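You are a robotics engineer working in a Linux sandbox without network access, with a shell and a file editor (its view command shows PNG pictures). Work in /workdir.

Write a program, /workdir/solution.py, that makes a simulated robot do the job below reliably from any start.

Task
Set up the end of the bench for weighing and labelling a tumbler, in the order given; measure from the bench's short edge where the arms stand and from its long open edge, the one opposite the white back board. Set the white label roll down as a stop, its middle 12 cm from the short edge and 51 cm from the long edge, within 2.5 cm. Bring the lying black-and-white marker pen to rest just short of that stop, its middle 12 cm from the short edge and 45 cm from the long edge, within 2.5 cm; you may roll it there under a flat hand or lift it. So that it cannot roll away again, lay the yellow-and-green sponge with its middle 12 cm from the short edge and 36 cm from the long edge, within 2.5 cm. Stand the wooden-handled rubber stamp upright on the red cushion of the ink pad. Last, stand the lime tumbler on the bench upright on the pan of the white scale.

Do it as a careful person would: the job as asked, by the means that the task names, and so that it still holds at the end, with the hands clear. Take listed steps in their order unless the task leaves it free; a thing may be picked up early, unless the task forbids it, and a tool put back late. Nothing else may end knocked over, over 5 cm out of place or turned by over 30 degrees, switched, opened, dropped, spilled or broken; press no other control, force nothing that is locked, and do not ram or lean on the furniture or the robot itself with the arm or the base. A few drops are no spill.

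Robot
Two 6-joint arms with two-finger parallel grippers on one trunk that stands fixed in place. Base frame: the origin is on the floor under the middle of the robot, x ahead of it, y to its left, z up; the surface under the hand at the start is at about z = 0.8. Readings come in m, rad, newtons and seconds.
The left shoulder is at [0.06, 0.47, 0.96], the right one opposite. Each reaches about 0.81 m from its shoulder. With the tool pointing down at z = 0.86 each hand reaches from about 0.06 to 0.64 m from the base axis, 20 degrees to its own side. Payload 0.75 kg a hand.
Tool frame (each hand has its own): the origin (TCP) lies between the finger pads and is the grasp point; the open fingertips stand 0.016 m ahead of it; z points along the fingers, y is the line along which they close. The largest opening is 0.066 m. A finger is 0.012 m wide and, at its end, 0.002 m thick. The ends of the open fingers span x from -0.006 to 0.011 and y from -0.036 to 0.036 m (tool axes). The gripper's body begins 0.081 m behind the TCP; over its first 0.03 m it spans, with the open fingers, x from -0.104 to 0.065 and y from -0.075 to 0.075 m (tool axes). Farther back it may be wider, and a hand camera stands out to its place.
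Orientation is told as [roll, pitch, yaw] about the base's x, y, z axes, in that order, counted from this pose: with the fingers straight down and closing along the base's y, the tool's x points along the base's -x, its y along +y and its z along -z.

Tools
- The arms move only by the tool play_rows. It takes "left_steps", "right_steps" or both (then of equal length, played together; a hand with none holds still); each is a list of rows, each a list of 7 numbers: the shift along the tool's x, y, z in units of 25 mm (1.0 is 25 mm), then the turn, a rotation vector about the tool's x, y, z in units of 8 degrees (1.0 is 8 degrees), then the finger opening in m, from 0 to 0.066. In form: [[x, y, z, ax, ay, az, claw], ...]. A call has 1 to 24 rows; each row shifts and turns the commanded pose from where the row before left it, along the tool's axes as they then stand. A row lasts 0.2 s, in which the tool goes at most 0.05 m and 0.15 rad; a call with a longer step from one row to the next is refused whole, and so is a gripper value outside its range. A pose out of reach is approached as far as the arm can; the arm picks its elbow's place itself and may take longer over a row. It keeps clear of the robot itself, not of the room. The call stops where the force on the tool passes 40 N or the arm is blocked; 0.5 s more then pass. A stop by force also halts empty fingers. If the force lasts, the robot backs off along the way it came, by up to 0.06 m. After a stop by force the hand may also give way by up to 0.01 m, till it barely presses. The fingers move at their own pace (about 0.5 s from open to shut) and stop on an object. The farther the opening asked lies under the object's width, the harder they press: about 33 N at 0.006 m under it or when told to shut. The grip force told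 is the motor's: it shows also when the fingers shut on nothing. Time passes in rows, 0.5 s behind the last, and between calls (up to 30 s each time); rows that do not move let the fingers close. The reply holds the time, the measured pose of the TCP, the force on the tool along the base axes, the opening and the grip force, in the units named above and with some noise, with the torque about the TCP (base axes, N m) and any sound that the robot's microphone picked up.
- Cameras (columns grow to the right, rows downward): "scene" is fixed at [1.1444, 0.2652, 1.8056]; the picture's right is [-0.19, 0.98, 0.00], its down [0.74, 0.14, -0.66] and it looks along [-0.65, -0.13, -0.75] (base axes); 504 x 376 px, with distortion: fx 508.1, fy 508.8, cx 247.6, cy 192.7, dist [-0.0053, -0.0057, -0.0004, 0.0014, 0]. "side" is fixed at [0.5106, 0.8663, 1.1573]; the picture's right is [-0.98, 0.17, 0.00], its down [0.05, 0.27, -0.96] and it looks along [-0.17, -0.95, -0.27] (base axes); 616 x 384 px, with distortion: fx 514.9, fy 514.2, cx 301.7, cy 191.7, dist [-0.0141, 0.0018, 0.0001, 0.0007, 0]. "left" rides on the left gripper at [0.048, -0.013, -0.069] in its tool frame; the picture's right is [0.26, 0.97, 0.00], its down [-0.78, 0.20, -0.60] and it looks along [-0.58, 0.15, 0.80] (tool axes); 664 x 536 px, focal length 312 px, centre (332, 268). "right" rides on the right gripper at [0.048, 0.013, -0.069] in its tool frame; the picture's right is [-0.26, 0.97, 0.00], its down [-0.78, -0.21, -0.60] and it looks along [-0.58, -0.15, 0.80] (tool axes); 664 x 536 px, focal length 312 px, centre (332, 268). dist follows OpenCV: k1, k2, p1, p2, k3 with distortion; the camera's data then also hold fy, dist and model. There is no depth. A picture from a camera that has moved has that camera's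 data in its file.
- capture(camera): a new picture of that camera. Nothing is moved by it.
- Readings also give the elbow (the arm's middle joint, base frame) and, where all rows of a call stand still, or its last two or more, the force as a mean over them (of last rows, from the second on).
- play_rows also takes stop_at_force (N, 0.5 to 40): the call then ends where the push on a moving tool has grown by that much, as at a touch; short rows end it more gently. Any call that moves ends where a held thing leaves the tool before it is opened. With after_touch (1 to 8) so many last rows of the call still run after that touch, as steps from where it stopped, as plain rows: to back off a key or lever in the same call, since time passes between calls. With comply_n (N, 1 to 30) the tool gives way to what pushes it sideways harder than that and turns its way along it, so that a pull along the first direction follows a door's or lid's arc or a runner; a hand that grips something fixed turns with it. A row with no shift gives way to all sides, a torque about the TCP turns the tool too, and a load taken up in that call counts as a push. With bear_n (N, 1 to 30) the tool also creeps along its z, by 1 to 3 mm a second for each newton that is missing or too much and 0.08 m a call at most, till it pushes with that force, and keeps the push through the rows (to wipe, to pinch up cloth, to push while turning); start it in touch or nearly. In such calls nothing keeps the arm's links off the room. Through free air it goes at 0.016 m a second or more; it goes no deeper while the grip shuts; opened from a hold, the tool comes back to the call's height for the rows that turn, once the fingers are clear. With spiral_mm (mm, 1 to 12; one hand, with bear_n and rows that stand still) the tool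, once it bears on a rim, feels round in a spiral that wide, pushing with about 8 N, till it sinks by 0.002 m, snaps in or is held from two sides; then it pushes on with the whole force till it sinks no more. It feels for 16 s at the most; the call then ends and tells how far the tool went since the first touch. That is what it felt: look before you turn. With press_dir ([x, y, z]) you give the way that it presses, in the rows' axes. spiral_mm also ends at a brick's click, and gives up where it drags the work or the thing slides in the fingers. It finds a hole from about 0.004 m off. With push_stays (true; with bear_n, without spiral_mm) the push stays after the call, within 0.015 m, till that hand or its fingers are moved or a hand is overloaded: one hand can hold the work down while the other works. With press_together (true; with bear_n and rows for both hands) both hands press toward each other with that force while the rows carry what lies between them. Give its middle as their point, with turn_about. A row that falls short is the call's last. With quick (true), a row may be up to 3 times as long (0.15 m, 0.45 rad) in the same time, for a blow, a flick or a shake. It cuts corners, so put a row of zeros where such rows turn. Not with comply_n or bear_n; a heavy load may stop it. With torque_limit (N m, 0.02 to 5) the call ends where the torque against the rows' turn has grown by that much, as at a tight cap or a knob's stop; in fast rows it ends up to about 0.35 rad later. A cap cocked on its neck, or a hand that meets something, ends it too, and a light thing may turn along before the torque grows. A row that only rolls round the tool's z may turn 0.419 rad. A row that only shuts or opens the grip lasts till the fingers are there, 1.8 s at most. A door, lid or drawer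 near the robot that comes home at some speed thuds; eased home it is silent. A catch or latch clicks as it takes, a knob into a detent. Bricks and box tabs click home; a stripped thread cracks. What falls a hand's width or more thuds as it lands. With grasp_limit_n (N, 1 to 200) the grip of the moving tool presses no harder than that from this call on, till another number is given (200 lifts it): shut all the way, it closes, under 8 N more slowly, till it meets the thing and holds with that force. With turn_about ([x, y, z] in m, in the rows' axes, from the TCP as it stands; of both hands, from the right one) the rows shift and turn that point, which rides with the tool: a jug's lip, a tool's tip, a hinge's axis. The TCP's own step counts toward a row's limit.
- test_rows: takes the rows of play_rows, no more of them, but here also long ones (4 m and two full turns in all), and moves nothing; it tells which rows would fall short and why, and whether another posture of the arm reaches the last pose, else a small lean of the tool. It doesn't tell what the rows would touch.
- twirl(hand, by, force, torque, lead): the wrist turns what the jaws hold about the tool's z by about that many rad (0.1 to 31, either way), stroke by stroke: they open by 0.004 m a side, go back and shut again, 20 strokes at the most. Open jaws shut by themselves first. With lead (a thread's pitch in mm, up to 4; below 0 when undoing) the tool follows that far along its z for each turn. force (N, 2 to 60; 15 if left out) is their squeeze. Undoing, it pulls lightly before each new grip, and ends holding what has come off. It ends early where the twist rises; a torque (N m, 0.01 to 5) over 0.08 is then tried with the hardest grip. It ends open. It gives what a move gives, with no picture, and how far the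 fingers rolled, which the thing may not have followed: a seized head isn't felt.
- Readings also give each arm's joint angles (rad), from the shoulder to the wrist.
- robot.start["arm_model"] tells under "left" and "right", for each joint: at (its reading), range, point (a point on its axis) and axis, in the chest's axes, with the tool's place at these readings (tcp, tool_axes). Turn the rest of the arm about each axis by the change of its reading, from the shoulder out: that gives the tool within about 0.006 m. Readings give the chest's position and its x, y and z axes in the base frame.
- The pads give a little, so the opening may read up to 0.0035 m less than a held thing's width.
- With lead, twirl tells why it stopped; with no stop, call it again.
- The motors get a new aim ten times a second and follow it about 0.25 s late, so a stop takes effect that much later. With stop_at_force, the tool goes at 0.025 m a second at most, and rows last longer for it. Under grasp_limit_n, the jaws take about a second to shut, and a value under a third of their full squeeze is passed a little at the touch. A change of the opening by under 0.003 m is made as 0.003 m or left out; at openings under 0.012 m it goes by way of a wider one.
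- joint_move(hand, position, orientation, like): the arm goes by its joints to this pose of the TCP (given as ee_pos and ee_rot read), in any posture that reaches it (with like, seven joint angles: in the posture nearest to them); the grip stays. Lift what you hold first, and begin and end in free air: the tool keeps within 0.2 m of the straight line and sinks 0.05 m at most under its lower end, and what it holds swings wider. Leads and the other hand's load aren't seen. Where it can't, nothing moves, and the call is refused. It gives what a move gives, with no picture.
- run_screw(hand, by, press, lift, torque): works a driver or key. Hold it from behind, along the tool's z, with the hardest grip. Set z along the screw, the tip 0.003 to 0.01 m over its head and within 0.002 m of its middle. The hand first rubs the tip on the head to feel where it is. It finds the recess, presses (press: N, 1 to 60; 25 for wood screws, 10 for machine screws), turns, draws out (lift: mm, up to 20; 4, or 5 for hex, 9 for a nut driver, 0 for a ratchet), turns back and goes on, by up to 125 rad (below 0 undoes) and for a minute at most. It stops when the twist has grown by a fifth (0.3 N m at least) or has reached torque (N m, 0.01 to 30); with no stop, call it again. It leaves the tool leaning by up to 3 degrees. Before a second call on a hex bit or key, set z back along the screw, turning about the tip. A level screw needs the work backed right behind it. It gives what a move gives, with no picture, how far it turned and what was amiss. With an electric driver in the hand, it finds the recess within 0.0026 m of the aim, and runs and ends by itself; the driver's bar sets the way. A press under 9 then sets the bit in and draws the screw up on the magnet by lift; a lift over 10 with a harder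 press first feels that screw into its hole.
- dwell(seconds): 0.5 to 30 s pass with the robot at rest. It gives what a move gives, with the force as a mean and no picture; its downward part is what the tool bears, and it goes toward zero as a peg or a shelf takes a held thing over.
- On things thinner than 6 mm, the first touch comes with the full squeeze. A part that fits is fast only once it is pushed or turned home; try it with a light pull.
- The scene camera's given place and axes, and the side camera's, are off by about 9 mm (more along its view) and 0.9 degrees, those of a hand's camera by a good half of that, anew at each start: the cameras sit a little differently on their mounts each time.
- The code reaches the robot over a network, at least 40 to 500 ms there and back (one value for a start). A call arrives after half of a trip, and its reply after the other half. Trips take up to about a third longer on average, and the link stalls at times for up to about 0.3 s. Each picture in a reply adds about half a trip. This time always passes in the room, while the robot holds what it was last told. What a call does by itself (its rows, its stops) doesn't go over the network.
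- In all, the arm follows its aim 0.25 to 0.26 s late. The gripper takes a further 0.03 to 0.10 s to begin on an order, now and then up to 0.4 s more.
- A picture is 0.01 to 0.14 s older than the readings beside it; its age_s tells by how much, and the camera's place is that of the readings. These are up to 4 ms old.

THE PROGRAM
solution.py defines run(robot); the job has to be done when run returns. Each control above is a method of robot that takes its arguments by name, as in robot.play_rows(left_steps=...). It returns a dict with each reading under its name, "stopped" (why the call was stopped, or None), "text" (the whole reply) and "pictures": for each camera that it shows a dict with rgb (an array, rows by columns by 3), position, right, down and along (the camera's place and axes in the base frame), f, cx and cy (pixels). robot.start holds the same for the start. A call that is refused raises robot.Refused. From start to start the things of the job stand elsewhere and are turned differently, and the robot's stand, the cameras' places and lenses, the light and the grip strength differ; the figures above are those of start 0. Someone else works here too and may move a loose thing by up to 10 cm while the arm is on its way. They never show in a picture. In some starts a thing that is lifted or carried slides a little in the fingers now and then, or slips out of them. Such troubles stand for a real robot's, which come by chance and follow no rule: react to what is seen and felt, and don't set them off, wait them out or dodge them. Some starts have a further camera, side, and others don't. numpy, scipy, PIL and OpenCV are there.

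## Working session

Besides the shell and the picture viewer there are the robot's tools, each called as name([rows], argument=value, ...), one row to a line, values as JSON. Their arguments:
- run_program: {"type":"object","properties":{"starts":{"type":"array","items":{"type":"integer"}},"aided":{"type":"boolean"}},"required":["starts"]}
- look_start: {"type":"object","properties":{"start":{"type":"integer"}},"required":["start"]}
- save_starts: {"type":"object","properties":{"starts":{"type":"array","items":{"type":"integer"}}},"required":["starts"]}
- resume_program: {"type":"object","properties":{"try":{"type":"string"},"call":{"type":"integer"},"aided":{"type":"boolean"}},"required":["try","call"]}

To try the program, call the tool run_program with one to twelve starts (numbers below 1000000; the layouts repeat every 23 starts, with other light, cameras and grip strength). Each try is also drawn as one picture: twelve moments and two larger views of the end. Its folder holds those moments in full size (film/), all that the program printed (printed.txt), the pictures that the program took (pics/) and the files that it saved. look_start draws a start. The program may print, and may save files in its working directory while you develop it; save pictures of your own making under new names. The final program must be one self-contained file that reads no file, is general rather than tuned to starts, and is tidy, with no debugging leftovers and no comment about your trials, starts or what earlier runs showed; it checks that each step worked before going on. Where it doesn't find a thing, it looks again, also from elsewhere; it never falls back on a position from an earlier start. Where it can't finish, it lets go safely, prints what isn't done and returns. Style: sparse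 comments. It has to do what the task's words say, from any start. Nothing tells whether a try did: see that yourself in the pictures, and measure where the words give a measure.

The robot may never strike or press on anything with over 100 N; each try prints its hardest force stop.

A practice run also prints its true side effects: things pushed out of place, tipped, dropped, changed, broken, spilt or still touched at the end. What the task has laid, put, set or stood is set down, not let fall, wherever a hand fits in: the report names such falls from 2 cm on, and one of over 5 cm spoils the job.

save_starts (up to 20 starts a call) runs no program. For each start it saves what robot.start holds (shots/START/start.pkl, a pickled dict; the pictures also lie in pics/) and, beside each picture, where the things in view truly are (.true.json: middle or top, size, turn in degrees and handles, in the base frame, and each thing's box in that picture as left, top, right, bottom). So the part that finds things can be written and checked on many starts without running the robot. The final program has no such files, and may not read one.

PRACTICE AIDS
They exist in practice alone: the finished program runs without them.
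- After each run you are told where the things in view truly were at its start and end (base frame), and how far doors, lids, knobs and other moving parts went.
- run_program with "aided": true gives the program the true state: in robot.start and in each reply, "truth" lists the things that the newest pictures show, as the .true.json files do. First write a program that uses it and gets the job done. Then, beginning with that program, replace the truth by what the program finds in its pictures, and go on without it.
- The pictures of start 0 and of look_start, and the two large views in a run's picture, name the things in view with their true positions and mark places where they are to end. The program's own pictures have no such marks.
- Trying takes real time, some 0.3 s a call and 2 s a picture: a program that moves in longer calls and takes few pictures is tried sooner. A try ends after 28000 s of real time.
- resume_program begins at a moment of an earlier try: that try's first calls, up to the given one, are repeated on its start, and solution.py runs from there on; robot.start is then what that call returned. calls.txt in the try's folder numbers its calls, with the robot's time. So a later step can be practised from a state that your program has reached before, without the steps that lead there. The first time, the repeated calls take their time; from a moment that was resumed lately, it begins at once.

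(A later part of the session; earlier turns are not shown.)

```bash
cd /workdir && cat src/c_view.py
```

```text
# ---------------------------------------------------------------- pictures

HUES = {"red": (0, 13, 0.22), "wood": (28, 11, 0.28), "yellow": (50, 10, 0.3), "lime": (78, 16, 0.35), "green": (137, 28, 0.2)}
# Channel: weights of R, G, B and the least step that counts as an outline.
CHANNELS = {"red": ((1, -0.5, -0.5), 0.1), "wood": ((1, 0, -1), 0.08), "yellow": ((0.5, 0.5, -1), 0.08),
            "lime": ((0, 1, -1), 0.12), "green": ((-1, 1, 0), 0.05), "dark": ((-0.3, -0.5, -0.2), 0.16),
            "dim": ((-0.7, 0, -0.3), 0.06), "light": ((0.3, 0.5, 0.2), 0.06), "any": ((0.3, 0.4, 0.3), 0.03)}


class View:
    def __init__(self, name, picture, reading):
        self.name, self.reading = name, reading
        self.given = Pose(picture["position"], np.array([picture["right"], picture["down"], picture["along"]]).T)
        self.given.R = rot(rotvec(self.given.R))
        self.f = np.array([picture["f"], picture.get("fy", picture["f"])], float)
        self.centre = np.array([picture["cx"], picture["cy"]], float) - 0.5
        self.dist = picture.get("dist")
        self.cam = self.given
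        self.im = self.balanced(np.asarray(picture["rgb"])[:, :, :3])
        self.size = np.array(self.im.shape[1::-1])
        self.blocked = np.zeros(self.im.shape[:2], np.uint8)
        self.cache = {}

    @staticmethod
    def balanced(rgb):
        im = rgb.astype(np.float32) + 2
        s = im[::3, ::3].reshape(-1, 3)
        level = s.mean(1)
        grey = (np.ptp(s, axis=1) < 0.3 * s.max(1)) & (level > 0.45 * np.percentile(level, 90))
        if grey.sum() < 50:
            return im / 160
        return im / (np.median(s[grey] / level[grey, None], 0) * np.median(level[grey]))

    def channel(self, key):
        if key not in self.cache:
            self.cache[key] = cv2.GaussianBlur(self.im @ np.float32(CHANNELS[key][0]), (0, 0), 0.7)
        return self.cache[key]

    def colour_class(self, key):
        if (key,) not in self.cache:
            self.cache[key,] = self.classify(key)
        return self.cache[key,]

    def classify(self, key):
        if "hsv" not in self.cache:
            self.cache["hsv"] = cv2.split(cv2.cvtColor(cv2.GaussianBlur(self.im, (0, 0), 0.6), cv2.COLOR_RGB2HSV))
        h, s, v = self.cache["hsv"]
        if key in HUES:
            hue, width, least = HUES[key]
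            out = ((np.abs(wrap(h - hue, 360)) < width) & (s > least) & (v > 0.16)) * np.float32(2) - 1
        elif key == "dark":
            out = np.clip((0.52 - v) / 0.15, -1, 1)
        elif key == "light":
            out = np.minimum(np.clip((v - 0.7) / 0.4, -1, 1), np.clip((0.22 - s) / 0.1, -1, 1))
        else:
            green = self.channel("green") / (v + 0.05)
            out = np.clip((green - 0.05) / 0.03, -1, np.where((v > 0.4) & (s < 0.3), 1, -1))
        if key != "lime":
            out = out * (self.colour_class("lime") <= 0)
        return (out * (1 - self.blocked)).astype(np.float32)

    def project(self, points):
        q = (np.asarray(points) - self.cam.p) @ self.cam.R
        depth = q[..., 2]
        xy = np.clip(q[..., :2] / np.maximum(depth, 1e-4)[..., None], -30, 30)
        if self.dist is not None:
            k1, k2, p1, p2, k3 = self.dist[:5]
            x, y = np.moveaxis(np.clip(xy, -1, 1), -1, 0)
            r2 = x * x + y * y
            k = r2 * (k1 + r2 * (k2 + r2 * k3))
            xy = xy + np.stack([x * k + 2 * p1 * x * y + p2 * (r2 + 2 * x * x), y * k + p1 * (r2 + 2 * y * y) + 2 * p2 * x * y], -1)
        return xy * self.f + self.centre, depth

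    def free(self, uv, border=2):
        inside = ((uv > border) & (uv < self.size - 1 - border)).all(-1)
        u, v = np.moveaxis(np.clip(np.rint(uv), 0, self.size - 1).astype(int), -1, 0)
        return inside & (self.blocked[v, u] == 0)

    def block(self, uv, margin):
        hull = cv2.convexHull(np.int32(uv))
        cv2.fillConvexPoly(self.blocked, hull, 1)
        cv2.polylines(self.blocked, [hull], True, 1, 2 * margin + 1)

    def sample(self, image, uv):
        uv = np.float32(uv)
        return cv2.remap(image, uv[..., 0], uv[..., 1], cv2.INTER_LINEAR, borderMode=cv2.BORDER_CONSTANT)

    def outline(self, points, step=5.0, most=60):
        """Points along the silhouette of a convex body, with their outward normals in the picture."""
        uv, depth = self.project(points)
        front = depth > 0.012
        if front.sum() < 3 or (uv[front].max(0) < 0).any() or (uv[front].min(0) > self.size).any():
            return np.zeros((0, 3)), np.zeros((0, 2))
        points, uv, depth = points[front], uv[front], depth[front]
        a = cv2.convexHull(np.float32(uv), returnPoints=False).ravel()
        b = np.roll(a, -1)
        length = norm(points[b] - points[a]).clip(1e-9)
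        length = np.minimum(length, norm(uv[b] - uv[a]) * depth[a] / self.f[0] + 1e-9)
        run = np.r_[0, np.cumsum(length)]
        n = int(np.clip(run[-1] * self.f[0] / np.median(depth) / step, 10, most))
        at = (np.arange(n) + 0.5) / n * run[-1]
        k = np.searchsorted(run, at) - 1
        t = ((at - run[k]) / length[k])[:, None]
        along = uv[b[k]] - uv[a[k]]
        normal = along[:, ::-1] * [1, -1] / norm(along).clip(1e-9)[:, None]
        normal *= np.sign(((uv[a[k]] - uv.mean(0)) * normal).sum(1))[:, None]
        return points[a[k]] * (1 - t) + points[b[k]] * t, normal

    def edges(self, key, uv, normal, reach, spread=1.0):
        """Where the channel steps down along each normal: the pixels, and which of them were found."""
        half = int(np.ceil(2 * reach.max())) + 6
        s = np.arange(-half, half + 1) * 0.5
        line = uv[:, None] + s[None, :, None] * normal[:, None]
        side = (normal[:, ::-1] * [1, -1])[:, None] * spread
        offsets = (-1, 0, 1) if spread < 2 else np.linspace(-1, 1, 9)
        profile = np.mean([self.sample(self.channel(key), line + k * side) for k in offsets], 0)
        slope = profile[:, 3:-5] - profile[:, 5:-3]
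        step = profile[:, :-8] - profile[:, 8:]
        if key == "any":
            slope, step = np.abs(slope), np.abs(step)
        free = self.free(line)
        s = s[4:-4]
        good = (step > CHANNELS[key][1]) & free[:, :-8] & free[:, 8:] & (np.abs(s) <= reach[:, None])
        good[:, 1:-1] &= (slope[:, 1:-1] >= slope[:, :-2]) & (slope[:, 1:-1] > slope[:, 2:])
        merit = np.where(good, slope * np.exp(-0.7 * (s / reach[:, None]) ** 2), 0)[:, 1:-1]
        k, i = merit.argmax(1) + 1, np.arange(len(uv))
        lo, mid, hi = slope[i, k - 1], slope[i, k], slope[i, k + 1]
        fine = np.clip(0.5 * (hi - lo) / np.maximum(2 * mid - lo - hi, 1e-6), -0.5, 0.5)
        return uv + (s[k] + 0.5 * fine)[:, None] * normal, merit.max(1) > 0

    def pull(self, points, normal):
        """How a pixel moves along its normal as its point moves in the room."""
        q = (points - self.cam.p) @ self.cam.R
        n = normal * self.f / q[:, 2:]
        return np.c_[n, -(n * q[:, :2]).sum(1) / q[:, 2]] @ self.cam.R.T


CELL = 0.003
AREA = np.array([[0.15, -0.62], [0.93, 0.52]])


def search(view, name, allowed, stance=None, count=3):
    """The likeliest places and turns of a thing on the bench, by its colours."""
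    stance = stance or Pose()
    xs, ys = (np.arange(AREA[0, k], AREA[1, k], CELL) for k in (0, 1))
    pad = 45
    maps = {}

    def flat(key, z):
        if (key, z) not in maps:
            floor = np.stack(np.broadcast_arrays(xs[:, None], ys[None], TOP + z), -1)
            uv, depth = view.project(floor)
            maps[key, z] = np.pad(view.sample(view.colour_class(key), uv) * (depth > 0.02), pad)
        return maps[key, z]

    groups = [(key, sign, stance(points)) for key, sign, points in PROBES[name]]
    key, _, points = groups[0]
    inside = allowed(np.stack(np.broadcast_arrays(xs[:, None], ys[None], TOP), -1))
    seen = np.argwhere((flat(key, round(points[0, 2], 3))[pad:-pad, pad:-pad] > 0) & inside)
    if len(seen) < 4:
        return []
    reach = int(norm(points[0, :2]) / CELL) + 12
    i0, j0 = np.maximum(seen.min(0) - reach, 0)
    i1, j1 = np.minimum(seen.max(0) + reach, [len(xs), len(ys)])
    period = PERIOD[name] if stance.R[2, 2] > 0.99 else 2 * np.pi
    turns = np.arange(0, period, rad(7.5 if period > 4 else 12)) if period else [0.0]
    best, best_turn = np.full((i1 - i0, j1 - j0), -9, np.float32), np.zeros((i1 - i0, j1 - j0), np.float32)
    for turn in turns:
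        scores = []
        for key, sign, points in groups:
            total = np.zeros_like(best)
            for (di, dj), z in zip(np.rint(points @ rot_z(turn).T / CELL).astype(int)[:, :2] + pad, points[:, 2]):
                total += flat(key, round(z, 3))[i0 + di:i1 + di, j0 + dj:j1 + dj]
            scores.append(total * np.float32(sign / len(points)))
        score = 0.5 * (np.minimum.reduce(scores) + sum(scores) / len(scores))
        best_turn[score > best] = turn
        best = np.maximum(best, score)
    best = cv2.GaussianBlur(best, (0, 0), 0.8) * inside[i0:i1, j0:j1]
    found = []
    while len(found) < count and best.max() > 0.12:
        i, j = np.unravel_index(best.argmax(), best.shape)
        found.append((float(best[i, j]), Pose([xs[i0 + i], ys[j0 + j], TOP], rot_z(best_turn[i, j])) * stance))
        cv2.circle(best, (int(j), int(i)), 10, -9, -1)
    return found
```

```bash
cd /workdir && cat src/d_world.py
```

```text
# ---------------------------------------------------------------- estimation

class Marks:
    """Outline points of one body (in its own frame) and the pixels at which they were found."""

    def __init__(self, body, points, normal, pixels, sigma, weight):
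        self.body, self.points, self.normal, self.pixels = body, points, normal, pixels
        self.sigma, self.weight = sigma, weight


def spread(xy, z, tilt, turn):
    return np.diag(np.square([xy, xy, z, tilt, tilt, turn]))


class Estimate:
    """Poses of several bodies with their joint uncertainty (shift and turn of each, in the base frame)."""

    def __init__(self, names):
        self.slot = {name: slice(6 * k, 6 * k + 6) for k, name in enumerate(names)}
        self.pose = {}
        self.cov = np.zeros((6 * len(names),) * 2)

    def reset(self, name, pose, cov):
        s = self.slot[name]
        self.cov[s, :] = self.cov[:, s] = 0
        self.cov[s, s] = cov
        self.pose[name] = pose

    def loosen(self, name, cov):
        self.cov[self.slot[name], self.slot[name]] += cov

    def aim(self, view):
        pass

    def placed(self, view, body):
        return self.pose[body]

    def camera_terms(self, view, body, points, pull, J):
        pass

    def rows(self, view, marks):
        pose = self.placed(view, marks.body)
        points = pose(marks.points)
        miss = ((view.project(points)[0] - marks.pixels) * marks.normal).sum(1)
        pull = view.pull(points, marks.normal)
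        J = np.zeros((len(points), len(self.cov)))
        J[:, self.slot[marks.body]] = np.c_[pull, np.cross(points - pose.p, pull)]
        self.camera_terms(view, marks.body, points, pull, J)
        return miss, J

    def fit(self, view, measure, rounds):
        """Robust Gauss-Newton update; measure(k) gives the marks for round k. Returns how far the prior was strained."""
        prior, d = dict(self.pose), np.zeros(len(self.cov))
        gain, strain = np.eye(len(d)), 0.0
        for k in range(rounds):
            self.aim(view)
            marks, width = measure(k)
            marks = [m for m in marks if len(m.points)]
            if not marks:
                break
            for _ in range(3):
                parts = [self.rows(view, m) for m in marks]
                miss, J = np.concatenate([p[0] for p in parts]), np.vstack([p[1] for p in parts])
                sigma = np.concatenate([m.sigma for m in marks])
                w = np.concatenate([np.full(len(m.points), m.weight) for m in marks])
                w = w / sigma ** 2 / (1 + (miss / (width * sigma)) ** 2) ** 2
                info, push = (J.T * w) @ J, (J.T * w) @ (J @ d - miss)
                gain = np.linalg.inv(np.eye(len(d)) + self.cov @ info)
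                d = gain @ self.cov @ push
                strain = d @ (push - info @ d)
                self.pose = {name: pose.nudged(d[self.slot[name]]) for name, pose in prior.items()}
                self.aim(view)
        self.cov = gain @ self.cov
        self.cov = (self.cov + self.cov.T) / 2
        return strain


def crossing(part, pose, eye, points, margin):
    """Where the rays from the eye through the points enter a part (1 is at the point); inf where they miss it."""
    local = pose.inv()
    eye = local(eye)
    gap = margin - part.planes[:, :3] @ eye - part.planes[:, 3]
    rate = (local(points) - eye) @ part.planes[:, :3].T
    t = gap / np.where(np.abs(rate) < 1e-9, 1e-9, rate)
    enter, leave = np.where(rate < 0, t, 0).max(1), np.where(rate >= 0, t, np.inf).min(1)
    return np.where(enter < leave, enter, np.inf)


def trace(view, name, pose, others, reach_px, reach_m):
    """Looks for a thing's outline near a pose. Returns its marks, the share of the visible outline that fits, and
    the share of the whole outline that is visible."""
    marks, fitting, visible, whole = [], 0.0, 0.0, 0.0
    for part in PARTS[name]:
        points, normal = view.outline(pose(part.points))
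        whole += part.weight
        local = pose.inv()(points)
        keep = local[:, 2] > part.above
        count = max(keep.sum(), 1)
        uv, depth = view.project(points)
        keep &= view.free(uv) & view.free(uv + 3 * normal)
        if not keep.any():
            continue
        for other in PARTS[name]:
            if other is not part and other.planes is not None:
                same = other.channel == part.channel
                enter = crossing(other, pose, view.cam.p, points, 0.0008 if same else -0.0005)
                keep &= enter > (1e6 if same else 1 - 0.0015 / depth)
        for other, other_pose in others.items():
            if other != name and other != "scale":
                for piece in PARTS[other]:
                    if piece.planes is not None:
                        keep &= crossing(piece, other_pose, view.cam.p, points, 0.003) > 1
        if not keep.any():
            continue
        local, normal, uv, scale = local[keep], normal[keep], uv[keep], view.f[0] / depth[keep]
        pixels, found = view.edges(part.channel, uv, normal, np.minimum(reach_px + reach_m * scale, 30))
        sigma = np.hypot(0.45, part.slack * scale)
        visible += part.weight * keep.sum() / count
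        fitting += part.weight * (found & (norm(pixels - uv) < 1.8 * sigma + 0.3)).sum() / count
        marks.append(Marks(name, local[found], normal[found], pixels[found], sigma[found], part.weight * min(1, 10 / count)))
    return marks, fitting / max(visible, 1e-6), visible / whole


def colour_scores(view, name, pose):
    """For each group of a thing's probes that is in view: whether its colour is wanted, and how much of it is there."""
    for key, sign, points in PROBES[name]:
        uv, depth = view.project(pose(points))
        values = view.sample(view.colour_class(key), uv[None])[0] * (depth > 0.01)
        if np.count_nonzero(values) > 0.3 * len(values):
            yield sign, values.sum() / np.count_nonzero(values)


def vacant(view, name, pose):
    return any(sign > 0 and score < -0.3 for sign, score in colour_scores(view, name, pose))


class Sighting:
    """One thing fitted by itself to one picture, with room for the camera's error."""

    def __init__(self, view, name, pose, others, slack):
        ray = pose.p - view.cam.p
        cov = spread(0.012, 0.004, slack, rad(12) if PERIOD[name] else 0)
        cov[:3, :3] += np.outer(ray, ray) * slack ** 2
        own = Estimate([name])
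        own.reset(name, pose, cov)
        stages = ((3, 0.007, 6), (2.5, 0.003, 3), (2, 0.0012, 2))
        self.strain = own.fit(view, lambda k: (trace(view, name, own.pose[name], others, *stages[k][:2])[0], stages[k][2]), 3)
        self.name, self.pose = name, own.pose[name]
        self.marks, self.support, self.shown = trace(view, name, self.pose, others, 2, 0.0012)
        self.colour = min((sign * score for sign, score in colour_scores(view, name, self.pose)), default=-1.0)
        self.quality = self.support * min(1, 0.45 + self.shown) + 0.4 * self.colour - 0.02 * self.strain

    @property
    def sound(self):
        return self.support > 0.55 and self.shown > 0.25 and self.colour > -0.15 and self.strain < 16

    def anchor(self, view):
        middle = np.vstack([m.points for m in self.marks]).mean(0)
        uv, depth = view.project(self.pose(middle))
        sigma = np.full(2, np.hypot(1.5, 0.002 * view.f[0] / depth))
        return Marks(self.name, np.array([middle] * 2), np.eye(2), np.array([uv] * 2), sigma, 1.0)


class World(Estimate):
    """The things, the bench's corner, the errors of the fixed cameras and of the hands, and the hand cameras' mounts."""

    def __init__(self, start):
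        super().__init__(THINGS + ("bench", "scene", "side") + HANDS + tuple(h + " mount" for h in HANDS))
        self.mount, self.calibrated, self.posture = {}, set(), {}
        self.lost, self.sure, self.held = set(), set(), None
        self.profiles = []
        self.grip, self.far = None, 0.0
        for name in ("scene", "side"):
            self.reset(name, Pose(), spread(0.009, 0.009, rad(0.8), rad(0.8)))
        for hand in HANDS:
            self.reset(hand, Pose(), spread(0.006, 0.006, rad(3.5), rad(3.5)))

    def tool(self, hand, read):
        return Pose(read.p + self.pose[hand].p, self.pose[hand].R @ read.R)

    def aim(self, view):
        if view.name in HANDS:
            view.tool = self.tool(view.name, view.given * self.mount[view.name].inv())
            view.cam = view.tool * self.pose[view.name + " mount"]
        else:
            error = self.pose[view.name]
            view.cam = Pose(view.given.p + error.p, error.R @ view.given.R)

    def placed(self, view, body):
        return view.tool if body in HANDS else self.pose[body]

    def camera_terms(self, view, body, points, pull, J):
        swing = np.cross(points - view.cam.p, pull)
        if view.name in HANDS:
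            J[:, self.slot[view.name]] -= np.c_[pull, np.cross(points - view.tool.p, pull)]
            J[:, self.slot[view.name + " mount"]] = -np.c_[pull @ view.tool.R, swing @ view.tool.R]
        else:
            J[:, self.slot[view.name]] = -np.c_[pull, swing]

    def known(self):
        return {n: self.pose[n] for n in THINGS if n in self.pose and n not in self.lost and n != self.held}

    def calibrate(self, view):
        """Finds where the hand's camera sits from the outline of its open fingers."""
        hand, name = view.name, view.name + " mount"
        opening = view.reading[hand + "_opening"]
        fingers = [np.vstack([finger_cut(side, opening, back) for back in (0, 0.04)]) for side in (-1, 1)]
        blocked, view.blocked = view.blocked, np.zeros_like(view.blocked)

        def outline():
            points, normal = (np.vstack(part) for part in zip(*(view.outline(view.tool(f)) for f in fingers)))
            local = view.tool.inv()(points)
            near = local[:, 2] > TIP - 0.035
            return local[near], normal[near]

        def measure(k):
            local, normal = outline()
            reach = np.full(len(local), (9.0, 4.0, 2.5)[k])
            pixels, found = view.edges("dark", view.project(view.tool(local))[0], normal, reach)
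            return [Marks(hand, local[found], normal[found], pixels[found], np.full(found.sum(), 0.5), 0.3)], (8, 3, 1.5)[k]

        self.reset(name, self.mount[hand], np.zeros((6, 6)))
        self.aim(view)
        local, normal = outline()
        steps = np.arange(-0.02, 0.0201, 0.002)
        shifts = np.array(np.meshgrid(steps, steps, steps)).reshape(3, -1).T
        uv = view.project(view.tool(local[None] - shifts[:, None]))[0]
        dark = cv2.GaussianBlur(np.clip((0.55 - view.im[:, :, 1]) / 0.15, -1, 1), (0, 0), 2)
        contrast = (view.sample(dark, uv - 5 * normal) - view.sample(dark, uv + 5 * normal)).mean(1)
        self.reset(name, self.mount[hand].shifted(shifts[contrast.argmax()]), spread(0.005, 0.005, 0.006, 0.006))
        self.fit(view, measure, 3)
        marks = measure(2)[0][0]
        if (np.abs(self.rows(view, marks)[0]) < 1).sum() > 0.65 * len(local):
            self.calibrated.add(hand)
        view.blocked = blocked

    def follow(self, hand, reading):
        """A hand's error wanders as its posture changes."""
        joints = np.array(reading[hand + "_joint angles"])
        change = norm(joints - self.posture.get(hand, joints))
        self.posture[hand] = joints
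        shift, turn = min(0.0008 + 0.004 * change, 0.005), min(rad(0.3 + 1.2 * change), rad(2))
        self.loosen(hand, spread(shift, shift, turn, turn))

    def mask_robot(self, view):
        for hand in HANDS:
            read = tool_pose(view.reading, hand)
            opening = view.reading[hand + "_opening"]
            if hand == view.name:
                for side in (-1, 1):
                    tip, back = (view.project(view.tool(finger_cut(side, opening, s)))[0] for s in (0, 0.04))
                    view.block(np.vstack([tip, tip + 10 * (back - tip)]), 4)
                continue
            wrist, elbow = read([0, 0, -0.2]), np.array(view.reading[hand + "_elbow"])
            cube = np.vstack([grid((-1, 1), (-1, 1), z) for z in (-1, 1)]) * 0.036
            bodies = [np.vstack([a + cube, b + cube]) for a, b in ((shoulder(hand), elbow), (elbow, wrist), (wrist, read([0, 0, -0.1])))]
            bodies.append(read(np.vstack([grid((-0.104, 0.065), (-0.075, 0.075), z) for z in (-0.081, -0.14)])))
            bodies += [read(np.vstack([finger_cut(side, opening, s) for s in (0, 0.097)])) for side in (-1, 1)]
            for body in bodies:
                uv, depth = view.project(body)
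                if (depth > 0.02).all():
                    view.block(uv, 4)

    def mask_load(self, view):
        hand, grip = self.grip
        pose = (view.tool if view.name == hand else self.tool(hand, tool_pose(view.reading, hand))) * grip
        for part in PARTS[self.held]:
            uv, depth = view.project(pose(part.points))
            if (depth > 0.01).sum() > 2:
                view.block(uv[depth > 0.01], 14 if view.name == hand else 4)

    def on_bench(self, points, margin):
        if "bench" not in self.pose:
            return np.ones(points.shape[:-1], bool)
        x, y = np.moveaxis(self.pose["bench"].inv()(points), -1, 0)[:2]
        return (x > margin) & (y < -margin) & (y > margin - BOARD_FROM_EDGE)

    def ground(self, name, p):
        """The height of what a thing stands on at that place."""
        for other, half, height in (("pad", (0.051, 0.032), 0.014), ("scale", (0.085, 0.11), 0.018)):
            if name not in ("pad", "scale") and other in self.known() and (np.abs(self.pose[other].inv()(p)[:2]) < half).all():
                return TOP + height
        return TOP

    def sight(self, view, name, slack):
        others = self.known()
        old, found = others.get(name), []
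        if old:
            tracked = Sighting(view, name, old, others, slack)
            if tracked.sound and tracked.support > 0.8 and tracked.shown > 0.5:
                return tracked
            found.append(tracked)

        def allowed(points):
            return self.on_bench(points, -0.01) & (not old or name not in self.sure or norm(points - old.p) < 0.16)

        for _, pose in search(view, name, allowed):
            if old:
                turn = wrap(pose.yaw - old.yaw, PERIOD[name]) if PERIOD[name] else 0
                pose = Pose(pose.p, rot_z(old.yaw + turn))
            found.append(Sighting(view, name, pose, others, slack))
        return max((s for s in found if s.sound), key=lambda s: s.quality, default=None)

    def oddness(self, view, sightings):
        anchors = [s.anchor(view) for s in sightings]
        parts = [self.rows(view, a) for a in anchors]
        miss, J = np.concatenate([p[0] for p in parts]), np.vstack([p[1] for p in parts])
        info = np.linalg.inv(J @ self.cov @ J.T + np.diag(np.concatenate([a.sigma for a in anchors]) ** 2))
        odd = (info @ miss).reshape(-1, 2)
        return [o @ np.linalg.solve(info[2 * k:2 * k + 2, 2 * k:2 * k + 2], o) for k, o in enumerate(odd)]

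    def agreeing(self, view, sightings):
        """Those sightings that fit the things' known places under one camera pose."""
        sightings = [s for s in sightings if self.oddness(view, [s])[0] < 20
                     and (not PERIOD[s.name] or abs(wrap(s.pose.yaw - self.pose[s.name].yaw)) < rad(14))]
        while sightings:
            odd = self.oddness(view, sightings)
            if max(odd) < 18:
                break
            sightings.pop(int(np.argmax(odd)))
        return sightings

    def hidden(self, view, points):
        out = np.zeros(len(points), bool)
        for name, pose in self.known().items():
            for part in PARTS[name]:
                if part.planes is not None:
                    out |= crossing(part, pose, view.cam.p, points, 0.006) < 1
        return out

    def line_evidence(self, view, points, run, turns):
        """For each turn and offset: how much of that line on the bench's plane shows as a step, and how much is in view."""
        uv, depth = view.project(points)
        valid = view.free(uv, 6) & (depth > 0.05)
        valid[valid] = ~self.hidden(view, points[valid])
        valid[:5] = valid[-5:] = False
        valid &= np.roll(valid, 5, 0) & np.roll(valid, -5, 0)
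        flat = view.sample(view.channel("any"), uv)
        step = np.roll(flat, 1, 0) - np.roll(flat, -1, 0)
        step = np.clip((step - (np.roll(step, 4, 0) + np.roll(step, -4, 0)) / 3) / 0.035, -1, 1) * valid
        rows = np.arange(len(points))[:, None] + np.rint(run * np.tan(turns)[:, None, None] / 0.002).astype(int)
        index = rows.clip(0, len(points) - 1), np.arange(len(run))
        count = valid[index].sum(2)
        share = np.abs(step[index].reshape(len(turns), len(points), 5, -1).sum(3)).sum(2) / np.maximum(count, 80)
        return 0.8 * maximum_filter1d(share, 5) + 0.2 * share, np.sqrt(count / len(run))

    def find_bench(self, views):
        """Looks outward from the things for the two straight edges on which the pictures agree."""
        middle = np.median([pose.p for pose in self.known().values()], 0) * [1, 1, 0] + TOP * UP
        turns, offsets, lines = rad(np.arange(-6, 6.1, 0.4)), np.arange(0.02, 0.6, 0.002), []
        for out, along, first in np.array([[[-1, 0, 0], [0, 1, 0], [0, -0.25, 0]], [[0, 1, 0], [1, 0, 0], [0.05, 0, 0]]]):
            run = np.arange(-100, 100) * 0.002
            centre = middle + first * [1, 0, 0]
            points = centre + offsets[:, None, None] * out + run[:, None] * along
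            share, weight = np.array([self.line_evidence(view, points, run, turns) for view in views]).swapaxes(0, 1)
            score = (share * weight).sum(0) / (weight.sum(0) + 0.3)
            best = score.max(0)
            self.profiles.append((centre @ out + offsets, best))
            if best.max() < 0.4:
                return False
            k = int(np.argmax(best > max(0.4, 0.75 * best.max())))
            k += int(best[k:k + 5].argmax())
            turn = turns[score[:, k].argmax()]
            normal = np.cos(turn) * out - np.sin(turn) * along
            lines.append((normal, normal @ (centre + offsets[k] * out)))
        (short, short_at), (long, long_at) = lines
        if abs(short @ long) > 0.05:
            return False
        corner = np.linalg.solve([short, long, UP], [short_at, long_at, TOP])
        yaw = (np.arctan2(-short[1], -short[0]) + np.arctan2(-long[0], long[1])) / 2
        self.reset("bench", Pose(corner, rot_z(yaw)), spread(0.008, 0.0003, 0.001, rad(1.5)))
        self.lost |= {name for name, pose in self.known().items() if not self.on_bench(pose.p, 0)}
        return True

    def bench_marks(self, view, reach):
        marks = []
        along = np.arange(0.015, 0.7, 0.015)
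        lines = ((np.c_[0 * along, -along, 0 * along], [-1, 0, 0]), (np.c_[along, 0 * along, 0 * along], [0, 1, 0]))
        for local, out in lines if "bench" in self.pose else ():
            bench = self.pose["bench"]
            points = bench(local)
            uv, depth = view.project(points)
            normal = view.project(bench(local + 0.002 * np.cross(UP, out)))[0] - uv
            normal = normal[:, ::-1] * [1, -1] / norm(normal).clip(1e-9)[:, None]
            keep = view.free(uv, 8) & (depth > 0.03) & ~self.hidden(view, points)
            if keep.sum() < 4 or (view.cam.p - bench.p) @ bench.R @ out > 0.02:
                continue
            scale = view.f[0] / depth[keep]
            pixels, found = view.edges("any", uv[keep], normal[keep], 1.5 + reach * scale, 4)
            marks.append(Marks("bench", local[keep][found], normal[keep][found], pixels[found],
                               np.hypot(0.6, 0.001 * scale[found]), min(1, 6 / keep.sum())))
        return marks

    def observe(self, view):
        """Updates everything from one picture and returns the things that it shows."""
        hand = view.name if view.name in HANDS else None
        if hand:
            self.mount.setdefault(hand, tool_pose(view.reading, hand).inv() * view.given)
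            self.follow(hand, view.reading)
            if hand not in self.calibrated:
                self.calibrate(view)
        self.aim(view)
        self.mask_robot(view)
        if self.held:
            self.mask_load(view)
        slack = 0.07 if hand else 0.025
        seen = {n: s for n in THINGS if n != self.held for s in [self.sight(view, n, slack)] if s}
        stayed = self.agreeing(view, (s for n, s in seen.items() if n in self.known()))
        trial = self.cov.copy(), dict(self.pose)
        self.fit(view, lambda k: ([m for s in stayed for m in s.marks], (60, 8)[k]), 2)
        shown = {s.name for s in stayed}
        fresh = {}
        for name in THINGS:
            if name in shown or name == self.held:
                continue
            if name in self.known():
                again = Sighting(view, name, self.pose[name], self.known(), 0.02)
                if again.sound and norm(again.pose.p - self.pose[name].p) < 0.012:
                    stayed.append(again)
                    continue
            if name in seen:
                gone = name not in self.known() or vacant(view, name, self.pose[name])
                if seen[name].quality > (0.7 if gone else 1.1):
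                    fresh[name] = seen[name]
        cam = view.cam
        self.cov, self.pose = trial
        self.aim(view)
        for name, s in fresh.items():
            moved = cam * view.cam.inv() * s.pose
            middle = PARTS[name][0].points.mean(0)
            ray = moved(middle) - cam.p
            p = moved.p
            for _ in range(2):
                p = cam.p + ray * (self.ground(name, p) + middle[2] - cam.p[2]) / ray[2] - rot_z(moved.yaw) @ middle
            self.reset(name, Pose(p, rot_z(moved.yaw)), spread(0.1, 0.0003, 0.003, 0.5 if PERIOD[name] else 0))
            self.lost.discard(name)
        self.sure = (self.sure | {s.name for s in stayed}) - set(fresh)
        used = stayed + list(fresh.values())

        def measure(k):
            if k < 2:
                return [m for s in used for m in s.marks], (60, 6)[k]
            marks = [m for s in used for m in trace(view, s.name, self.pose[s.name], self.known(), 2, 0.0012)[0]]
            return marks + self.bench_marks(view, (0.008, 0.003)[k - 2]), (3, 2)[k - 2]

        self.fit(view, measure, 4)
        view.fresh = set(fresh)
        return {s.name for s in used}


def shoulder(hand):
    return np.array([0.06, 0.47 if hand == "left" else -0.47, 0.96])
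```

```bash
cd /workdir && cat src/e_plan.py src/f_arm.py
```

```text
# ---------------------------------------------------------------- planning
# A stance of the hand is [x, y, z, yaw, roll, pitch]: the TCP, and the turns away from pointing straight down.

def turned(q):
    q = np.asarray(q, float)
    R = Rotation.from_euler("ZXY", q[..., 3:].reshape(-1, 3) * [1, 1, -1]).as_matrix() @ TOOL_DOWN
    return R.reshape(q.shape[:-1] + (3, 3))


def pose_of(q):
    return Pose(q[:3], turned(q))


def unwound(q, hand):
    """The same stances, with the yaw counted from the direction in which the arm points."""
    q = np.array(q, float)
    heading = np.arctan2(q[..., 1] - shoulder(hand)[1], q[..., 0] - shoulder(hand)[0])
    q[..., 3] = heading + wrap(q[..., 3] - heading)
    return q


def stance_of(pose, hand):
    return unwound(np.r_[pose.p, Rotation.from_matrix(pose.R @ TOOL_DOWN).as_euler("ZXY") * [1, 1, -1]], hand)


def backed(q, distance):
    q = np.array(q, float)
    q[..., :3] -= distance * turned(q)[..., 2]
    return q


def raised(q, height):
    return q + np.r_[0, 0, height, 0, 0, 0]


def posture(hand, p, R):
    """Solves the arm for TCP poses. Returns elbow, wrist, the three wrist angles and how far the joints are from their limits."""
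    wrist = p - 0.1997 * R[..., 2]
    arm = wrist - shoulder(hand)
    out, length = norm(arm[..., :2]), norm(arm)
    flat = arm * [1, 1, 0] / out[..., None]
    lift = np.arctan2(arm[..., 2], out) + np.arccos(np.clip((length ** 2 + 0.306 ** 2 - 0.3 ** 2) / (0.612 * length), -1, 1))
    elbow = shoulder(hand) + 0.306 * (np.cos(lift)[..., None] * flat + np.sin(lift)[..., None] * UP)
    ex, ey = (wrist - elbow) / norm(wrist - elbow)[..., None], np.cross(UP, flat)
    ez = np.cross(ex, ey)
    tx, ty, tz = ((e * R[..., 2]).sum(-1) for e in (ex, ey, ez))
    twist, bend = np.arctan2(ty, -tz), np.arccos(tx.clip(-1, 1))
    hinge = np.cos(twist)[..., None] * ey + np.sin(twist)[..., None] * ez
    spin = np.arctan2((hinge * R[..., 0]).sum(-1), (hinge * R[..., 1]).sum(-1))
    spare = np.minimum.reduce([(0.599 - length) * 8, (length - 0.17) * 4, lift - 0.17, 2.16 - bend, bend - 0.2,
                               2.0 - np.abs(twist), 2.6 - np.abs(spin)])
    return elbow, wrist, np.stack([twist, bend, spin], -1), spare


def shell(x, y, z):
    xs, ys = (np.linspace(a, b, int(np.ceil((b - a) / 0.022)) + 1) for a, b in (x, y))
    face = grid(xs, ys, z[0])
    edge = face[np.isin(face[:, 0], x) | np.isin(face[:, 1], y)]
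    return np.vstack([face, edge[::2] + [0, 0, z[1] - z[0]]])


HAND_BODY = np.vstack([shell((-0.035, 0.03), (-0.075, 0.075), (-0.081, -0.12)), shell((-0.108, -0.05), (-0.028, 0.028), (-0.088, -0.15)),
                       shell((0.045, 0.065), (-0.025, 0.025), (-0.062, -0.11))])
# Upright prisms: centre x, y, half sizes, corner radius, height. The pad's lid may lie on either side.
PRISMS = {"roll": [(0, 0, 0.029, 0.029, 0.029, 0.044)], "pen": [(0, 0, 0.068, 0.01, 0.005, 0.019)],
          "sponge": [(0, 0, 0.048, 0.033, 0.005, 0.032)], "pad": [(0, 0, 0.055, 0.108, 0.003, 0.016)],
          "stamp": [(0, 0, 0.031, 0.016, 0.003, 0.017), (0, 0, 0.015, 0.015, 0.015, 0.078)],
          "tumbler": [(0, 0, 0.028, 0.028, 0.028, 0.2)], "scale": [(0, 0, 0.085, 0.11, 0.02, 0.02)]}
SKIN = {"roll": lathe((0.029, 0), (0.029, 0.044), n=10), "pen": grid(np.linspace(-0.068, 0.068, 7), (-0.009, 0.009), 0),
        "sponge": grid(np.linspace(-0.048, 0.048, 5), (-0.033, 0, 0.033), 0), "stamp": grid((-0.031, 0, 0.031), (-0.016, 0.016), 0),
        "tumbler": lathe((0.028, 0), (0.028, 0.07), (0.028, 0.2), n=10)}


def prisms_of(name, pose):
    return [(*pose([x, y, 0])[:2], pose.yaw, hx, hy, r, pose.p[2] + h) for x, y, hx, hy, r, h in PRISMS[name]]


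def distance(prisms, points):
    x, y, z = np.ascontiguousarray(np.moveaxis(points, -1, 0), np.float32)
    least = np.full(x.shape, 1, np.float32)
    for cx, cy, yaw, hx, hy, r, top in np.float32(prisms):
        c, s, dx, dy = np.cos(yaw), np.sin(yaw), x - cx, y - cy
        u, v = np.abs(c * dx + s * dy) - (hx - r), np.abs(c * dy - s * dx) - (hy - r)
        side = np.sqrt(np.maximum(u, 0) ** 2 + np.maximum(v, 0) ** 2) + np.minimum(np.maximum(u, v), 0) - r
        above = z - top
        gap = np.sqrt(np.maximum(side, 0) ** 2 + np.maximum(above, 0) ** 2) + np.minimum(np.maximum(side, above), 0)
        np.minimum(least, gap, out=least)
    return least


class Room:
    """What one hand has to keep clear of."""

    def __init__(self, world, hand, without=()):
        self.hand, self.error = hand, world.pose[hand]
        self.prisms = [(0, 0, 0, 0.19, 0.62, 0, 0.835), (0, 0, 0, 0.03, 0.03, 0.03, 2)]
        self.prisms += [(*shoulder(h)[:2], 0, 0.075, 0.075, 0.075, 1.0) for h in HANDS]
        self.prisms += [p for name, pose in world.known().items() if name not in without for p in prisms_of(name, pose)]
        if "bench" in world.pose:
            bench = world.pose["bench"]
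            self.prisms.append((*bench([0.52, -BOARD_FROM_EDGE - 0.015, 0])[:2], bench.yaw, 0.5, 0.015, 0, TOP + 0.14))
            self.prisms.append((world.far + 0.3, 0, 0, 0.3, 1, 0, TOP + 0.4))

    def spare(self, q):
        return posture(self.hand, q[..., :3] - self.error.p, self.error.R.T @ turned(q))[3]

    def check(self, q, opening, load=None, around=()):
        """Clearances of fingers, arm and load, the lowest point of fingers and load, the joints' spare and the wrist angles.
        The prisms in `around` are those of the thing that the fingers are about to enclose."""
        p, R = q[..., :3], turned(q)
        elbow, wrist, angles, spare = posture(self.hand, p - self.error.p, self.error.R.T @ R)

        def placed(local):
            return np.float32(local) @ np.float32(R.swapaxes(-1, -2)) + np.float32(p[..., None, :])

        fingers = placed(np.vstack([finger_cut(s, opening, b) for s in (-1, 1) for b in (0, 0.015, 0.03, 0.045, 0.065)]))
        body = placed(HAND_BODY)
        links = np.concatenate([placed([[0, 0, -0.14], [0, 0, -0.17]]),
                                wrist[..., None, :] + (elbow - wrist)[..., None, :] * np.linspace(0, 1, 8)[:, None]], -2)
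        every = self.prisms + list(around)
        arm = np.minimum.reduce([distance(every, body).min(-1), distance(every, links).min(-1) - 0.042, body[..., 2].min(-1) - TOP])
        near, low = distance(self.prisms, fingers).min(-1), fingers[..., 2].min(-1) - TOP
        if load is not None:
            load = placed(load)
            near, low = np.minimum(near, distance(self.prisms, load).min(-1)), load[..., 2].min(-1) - TOP
        return near, arm, low, spare, angles

    def strain(self, q, opening, load=None, around=()):
        """The cost of working in these stances; inf where the hand does not fit or reach."""
        cost = np.full(q.shape[:-1], np.inf)
        ok = self.spare(q) > 0
        if ok.any():
            near, arm, _, spare, angles = self.check(q[ok], opening, load, around)
            soft = 4 * shortfall(near, 0.012) + 4 * shortfall(arm, 0.035) + 1.5 * shortfall(spare, 0.35) + 0.1 * (angles[..., ::2] ** 2).sum(-1)
            cost[ok] = np.where((near > 0.0015) & (arm > 0.008), soft, np.inf)
        return cost

    def judge(self, q, opening, load):
        """The costs of several ways, and which of them are clear."""
        near, arm, low, spare, angles = self.check(q, opening, load)
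        gap, metric = np.minimum(near, low), q * [1, 1, 1, 0.06, 0.15, 0.15]
        steps = norm(np.diff(metric, axis=1)) + 0.03 * norm(np.diff(angles, axis=1))
        pain = 3 * shortfall(gap, 0.05 if load is None else 0.028) + 3 * shortfall(arm, 0.055) + 2 * shortfall(spare, 0.2)
        if load is not None:
            pain += np.maximum(low - 0.035, 0) / 0.008
        worst = np.minimum.reduce([gap, arm - 0.005, spare / 10 + 0.004])
        fault = np.maximum(np.minimum(0.006, worst[:, [0, -1]].min(1) - 0.002)[:, None] - worst, 0)
        cost = (steps + (0.01 + steps) * (pain[:, 1:] + pain[:, :-1]) / 2).sum(1)
        return cost + 300 * fault.sum(1) + 300 * (np.diff(metric, 2, axis=1) ** 2).sum((1, 2)), fault.max(1) < 0.001

    def route(self, start, end, opening, load=None):
        """A smooth, clear way between two stances (None if there is none), and its cost. A load is kept low and level."""
        inner = BSpline.design_matrix(np.linspace(0, 1, 28), np.r_[0, 0, 0, np.linspace(0, 1, 4), 1, 1, 1], 3).toarray()[:, 1:-1]
        line = np.linspace(start, end, 28)
        scale = np.array([0.07, 0.07, 0.07, 0.5, 0, 0.3] if load is None else [0.06, 0.06, 0.012, 0.5, 0, 0])
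        rng = np.random.default_rng(0)

        def judge(bends):
            return self.judge(line + inner @ (bends * scale), opening, load)

        def fittest(bends):
            return bends[np.argsort(judge(bends)[0])[:5]]

        best = np.zeros((1, 4, 6))
        for size, count in ((1.3, 240), (0.6, 120), (0.3, 80)):
            noise = (rng.normal(size=(count, 1, 6)) + 0.6 * rng.normal(size=(count, 4, 6))) * (rng.random((count, 1, 6)) < 0.7)
            best = fittest(np.concatenate([best, best[rng.integers(len(best), size=count)] + size * noise]))
        best, probes = best[0], np.eye(24).reshape(24, 4, 6)
        for reach in np.geomspace(0.15, 0.02, 14):
            slope = (judge(best + reach * probes)[0] - judge(best - reach * probes)[0]).reshape(4, 6)
            best = fittest(best - np.r_[0, np.geomspace(0.01, 1, 9)][:, None, None] * slope / (np.linalg.norm(slope) + 1e-9))[0]
        cost, clear = judge(best[None])
        return (line + inner @ (best * scale), cost[0]) if clear[0] else (None, np.inf)

    def viewpoint(self, point, yaw):
        """A stance from which the hand's camera sees a point ahead of the fingertips, looking about that way."""
        turn, pitch, far = (a.ravel() for a in np.meshgrid(rad(np.arange(-180, 180, 15)), rad([-10, 0, 12, 25, 40]), [0.38, 0.33, 0.28, 0.23]))
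        q = np.c_[np.tile(point, (len(far), 1)), yaw + turn, 0 * far, pitch]
        q[:, :3] -= (turned(q) @ ([0.048, 0, -0.069] + far[:, None] * [-0.33, 0, 0.944])[..., None])[..., 0]
        cost = 2 * self.strain(q, OPEN) + np.abs(turn) + np.abs(pitch) + 8 * (0.38 - far)
        ok = np.isfinite(cost)
        cost[ok] += 20 * shortfall(self.check(q[ok], OPEN)[0], 0.06) if ok.any() else 0
        return q[cost.argmin()] if ok.any() else None


def shortfall(value, wanted):
    return np.maximum(1 - value / wanted, 0) ** 2


# ---------------------------------------------------------------- moving

class Mishap(Exception):
    pass


class Arm:
    def __init__(self, job, hand):
        self.job, self.world, self.hand = job, job.world, hand
        self.aimed, self.claw = self.read(), OPEN

    def read(self):
        return tool_pose(self.job.reading, self.hand)

    def pose(self):
        return self.world.tool(self.hand, self.read())

    def stance(self):
        return stance_of(self.pose(), self.hand)

    def opening(self):
        return self.job.reading[self.hand + "_opening"]

    def play(self, aims, rest=3, **options):
        """Sends the commanded pose through these poses. Returns why it was stopped, if it was."""
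        aims = list(aims) + [aims[-1] if len(aims) else self.aimed] * rest
        for k in range(0, len(aims), 24):
            rows = []
            for aim in aims[k:k + 24]:
                step = self.aimed.inv() * aim
                rows.append([*map(float, step.p / 0.025), *map(float, rotvec(step.R) / rad(8)), self.claw])
                self.aimed = aim
            self.job.reading = self.job.robot.play_rows(**{self.hand + "_steps": rows}, **options)
            stopped = self.job.reading["stopped"]
            if not stopped and "out of reach" in self.job.reading["text"]:
                stopped = "out of reach"
            if stopped:
                self.aimed = self.read()
                return stopped
        return None

    def follow(self, path, speed=0.03, rest=3, **options):
        """Moves the true tool from where it is along a path of stances, easing in and out."""
        path = np.vstack([self.stance(), path])
        path[1:, 3] += 2 * np.pi * np.rint((path[0, 3] - path[1, 3]) / (2 * np.pi)) * (abs(path[0, 3] - path[1, 3]) > 5.5)
        step = np.diff(path, axis=0)
        run = np.r_[0, np.cumsum(np.maximum(norm(step[:, :3]) / speed, np.abs(step[:, 3:]).sum(1) / min(0.13, 6 * speed)) + 1e-9)]
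        count = int(np.ceil(run[-1])) + (3 if run[-1] > 2 else 1 if run[-1] > 0.3 else 0)
        pace = np.minimum(np.minimum(np.arange(1, count + 1) / 2, np.arange(count, 0, -1) / 4), 1)
        at = np.cumsum(pace) / pace.sum() * run[-1]
        stances = np.stack([np.interp(at, run, column) for column in path.T], -1)
        lag, error = self.read().to(self.aimed), self.world.pose[self.hand]
        aims = [Pose(q[:3] - error.p, error.R.T @ turned(q)).nudged(lag) for q in stances]
        return self.play(aims, rest, **options)

    def move(self, path, speed=0.03, **options):
        stopped = self.follow(path, speed, **options)
        if stopped:
            raise Mishap(stopped)

    def settle(self, q, tolerance=0.0015, tries=3):
        """Corrects what friction and sag have left."""
        for _ in range(tries):
            miss = self.pose().to(pose_of(q))
            if norm(miss[:3]) < tolerance and norm(miss[3:]) < 14 * tolerance:
                return
            self.move(q, 0.012)

    def grip(self, opening, **options):
        self.claw = float(min(opening, OPEN))
        return self.play([], 3, **options)
```

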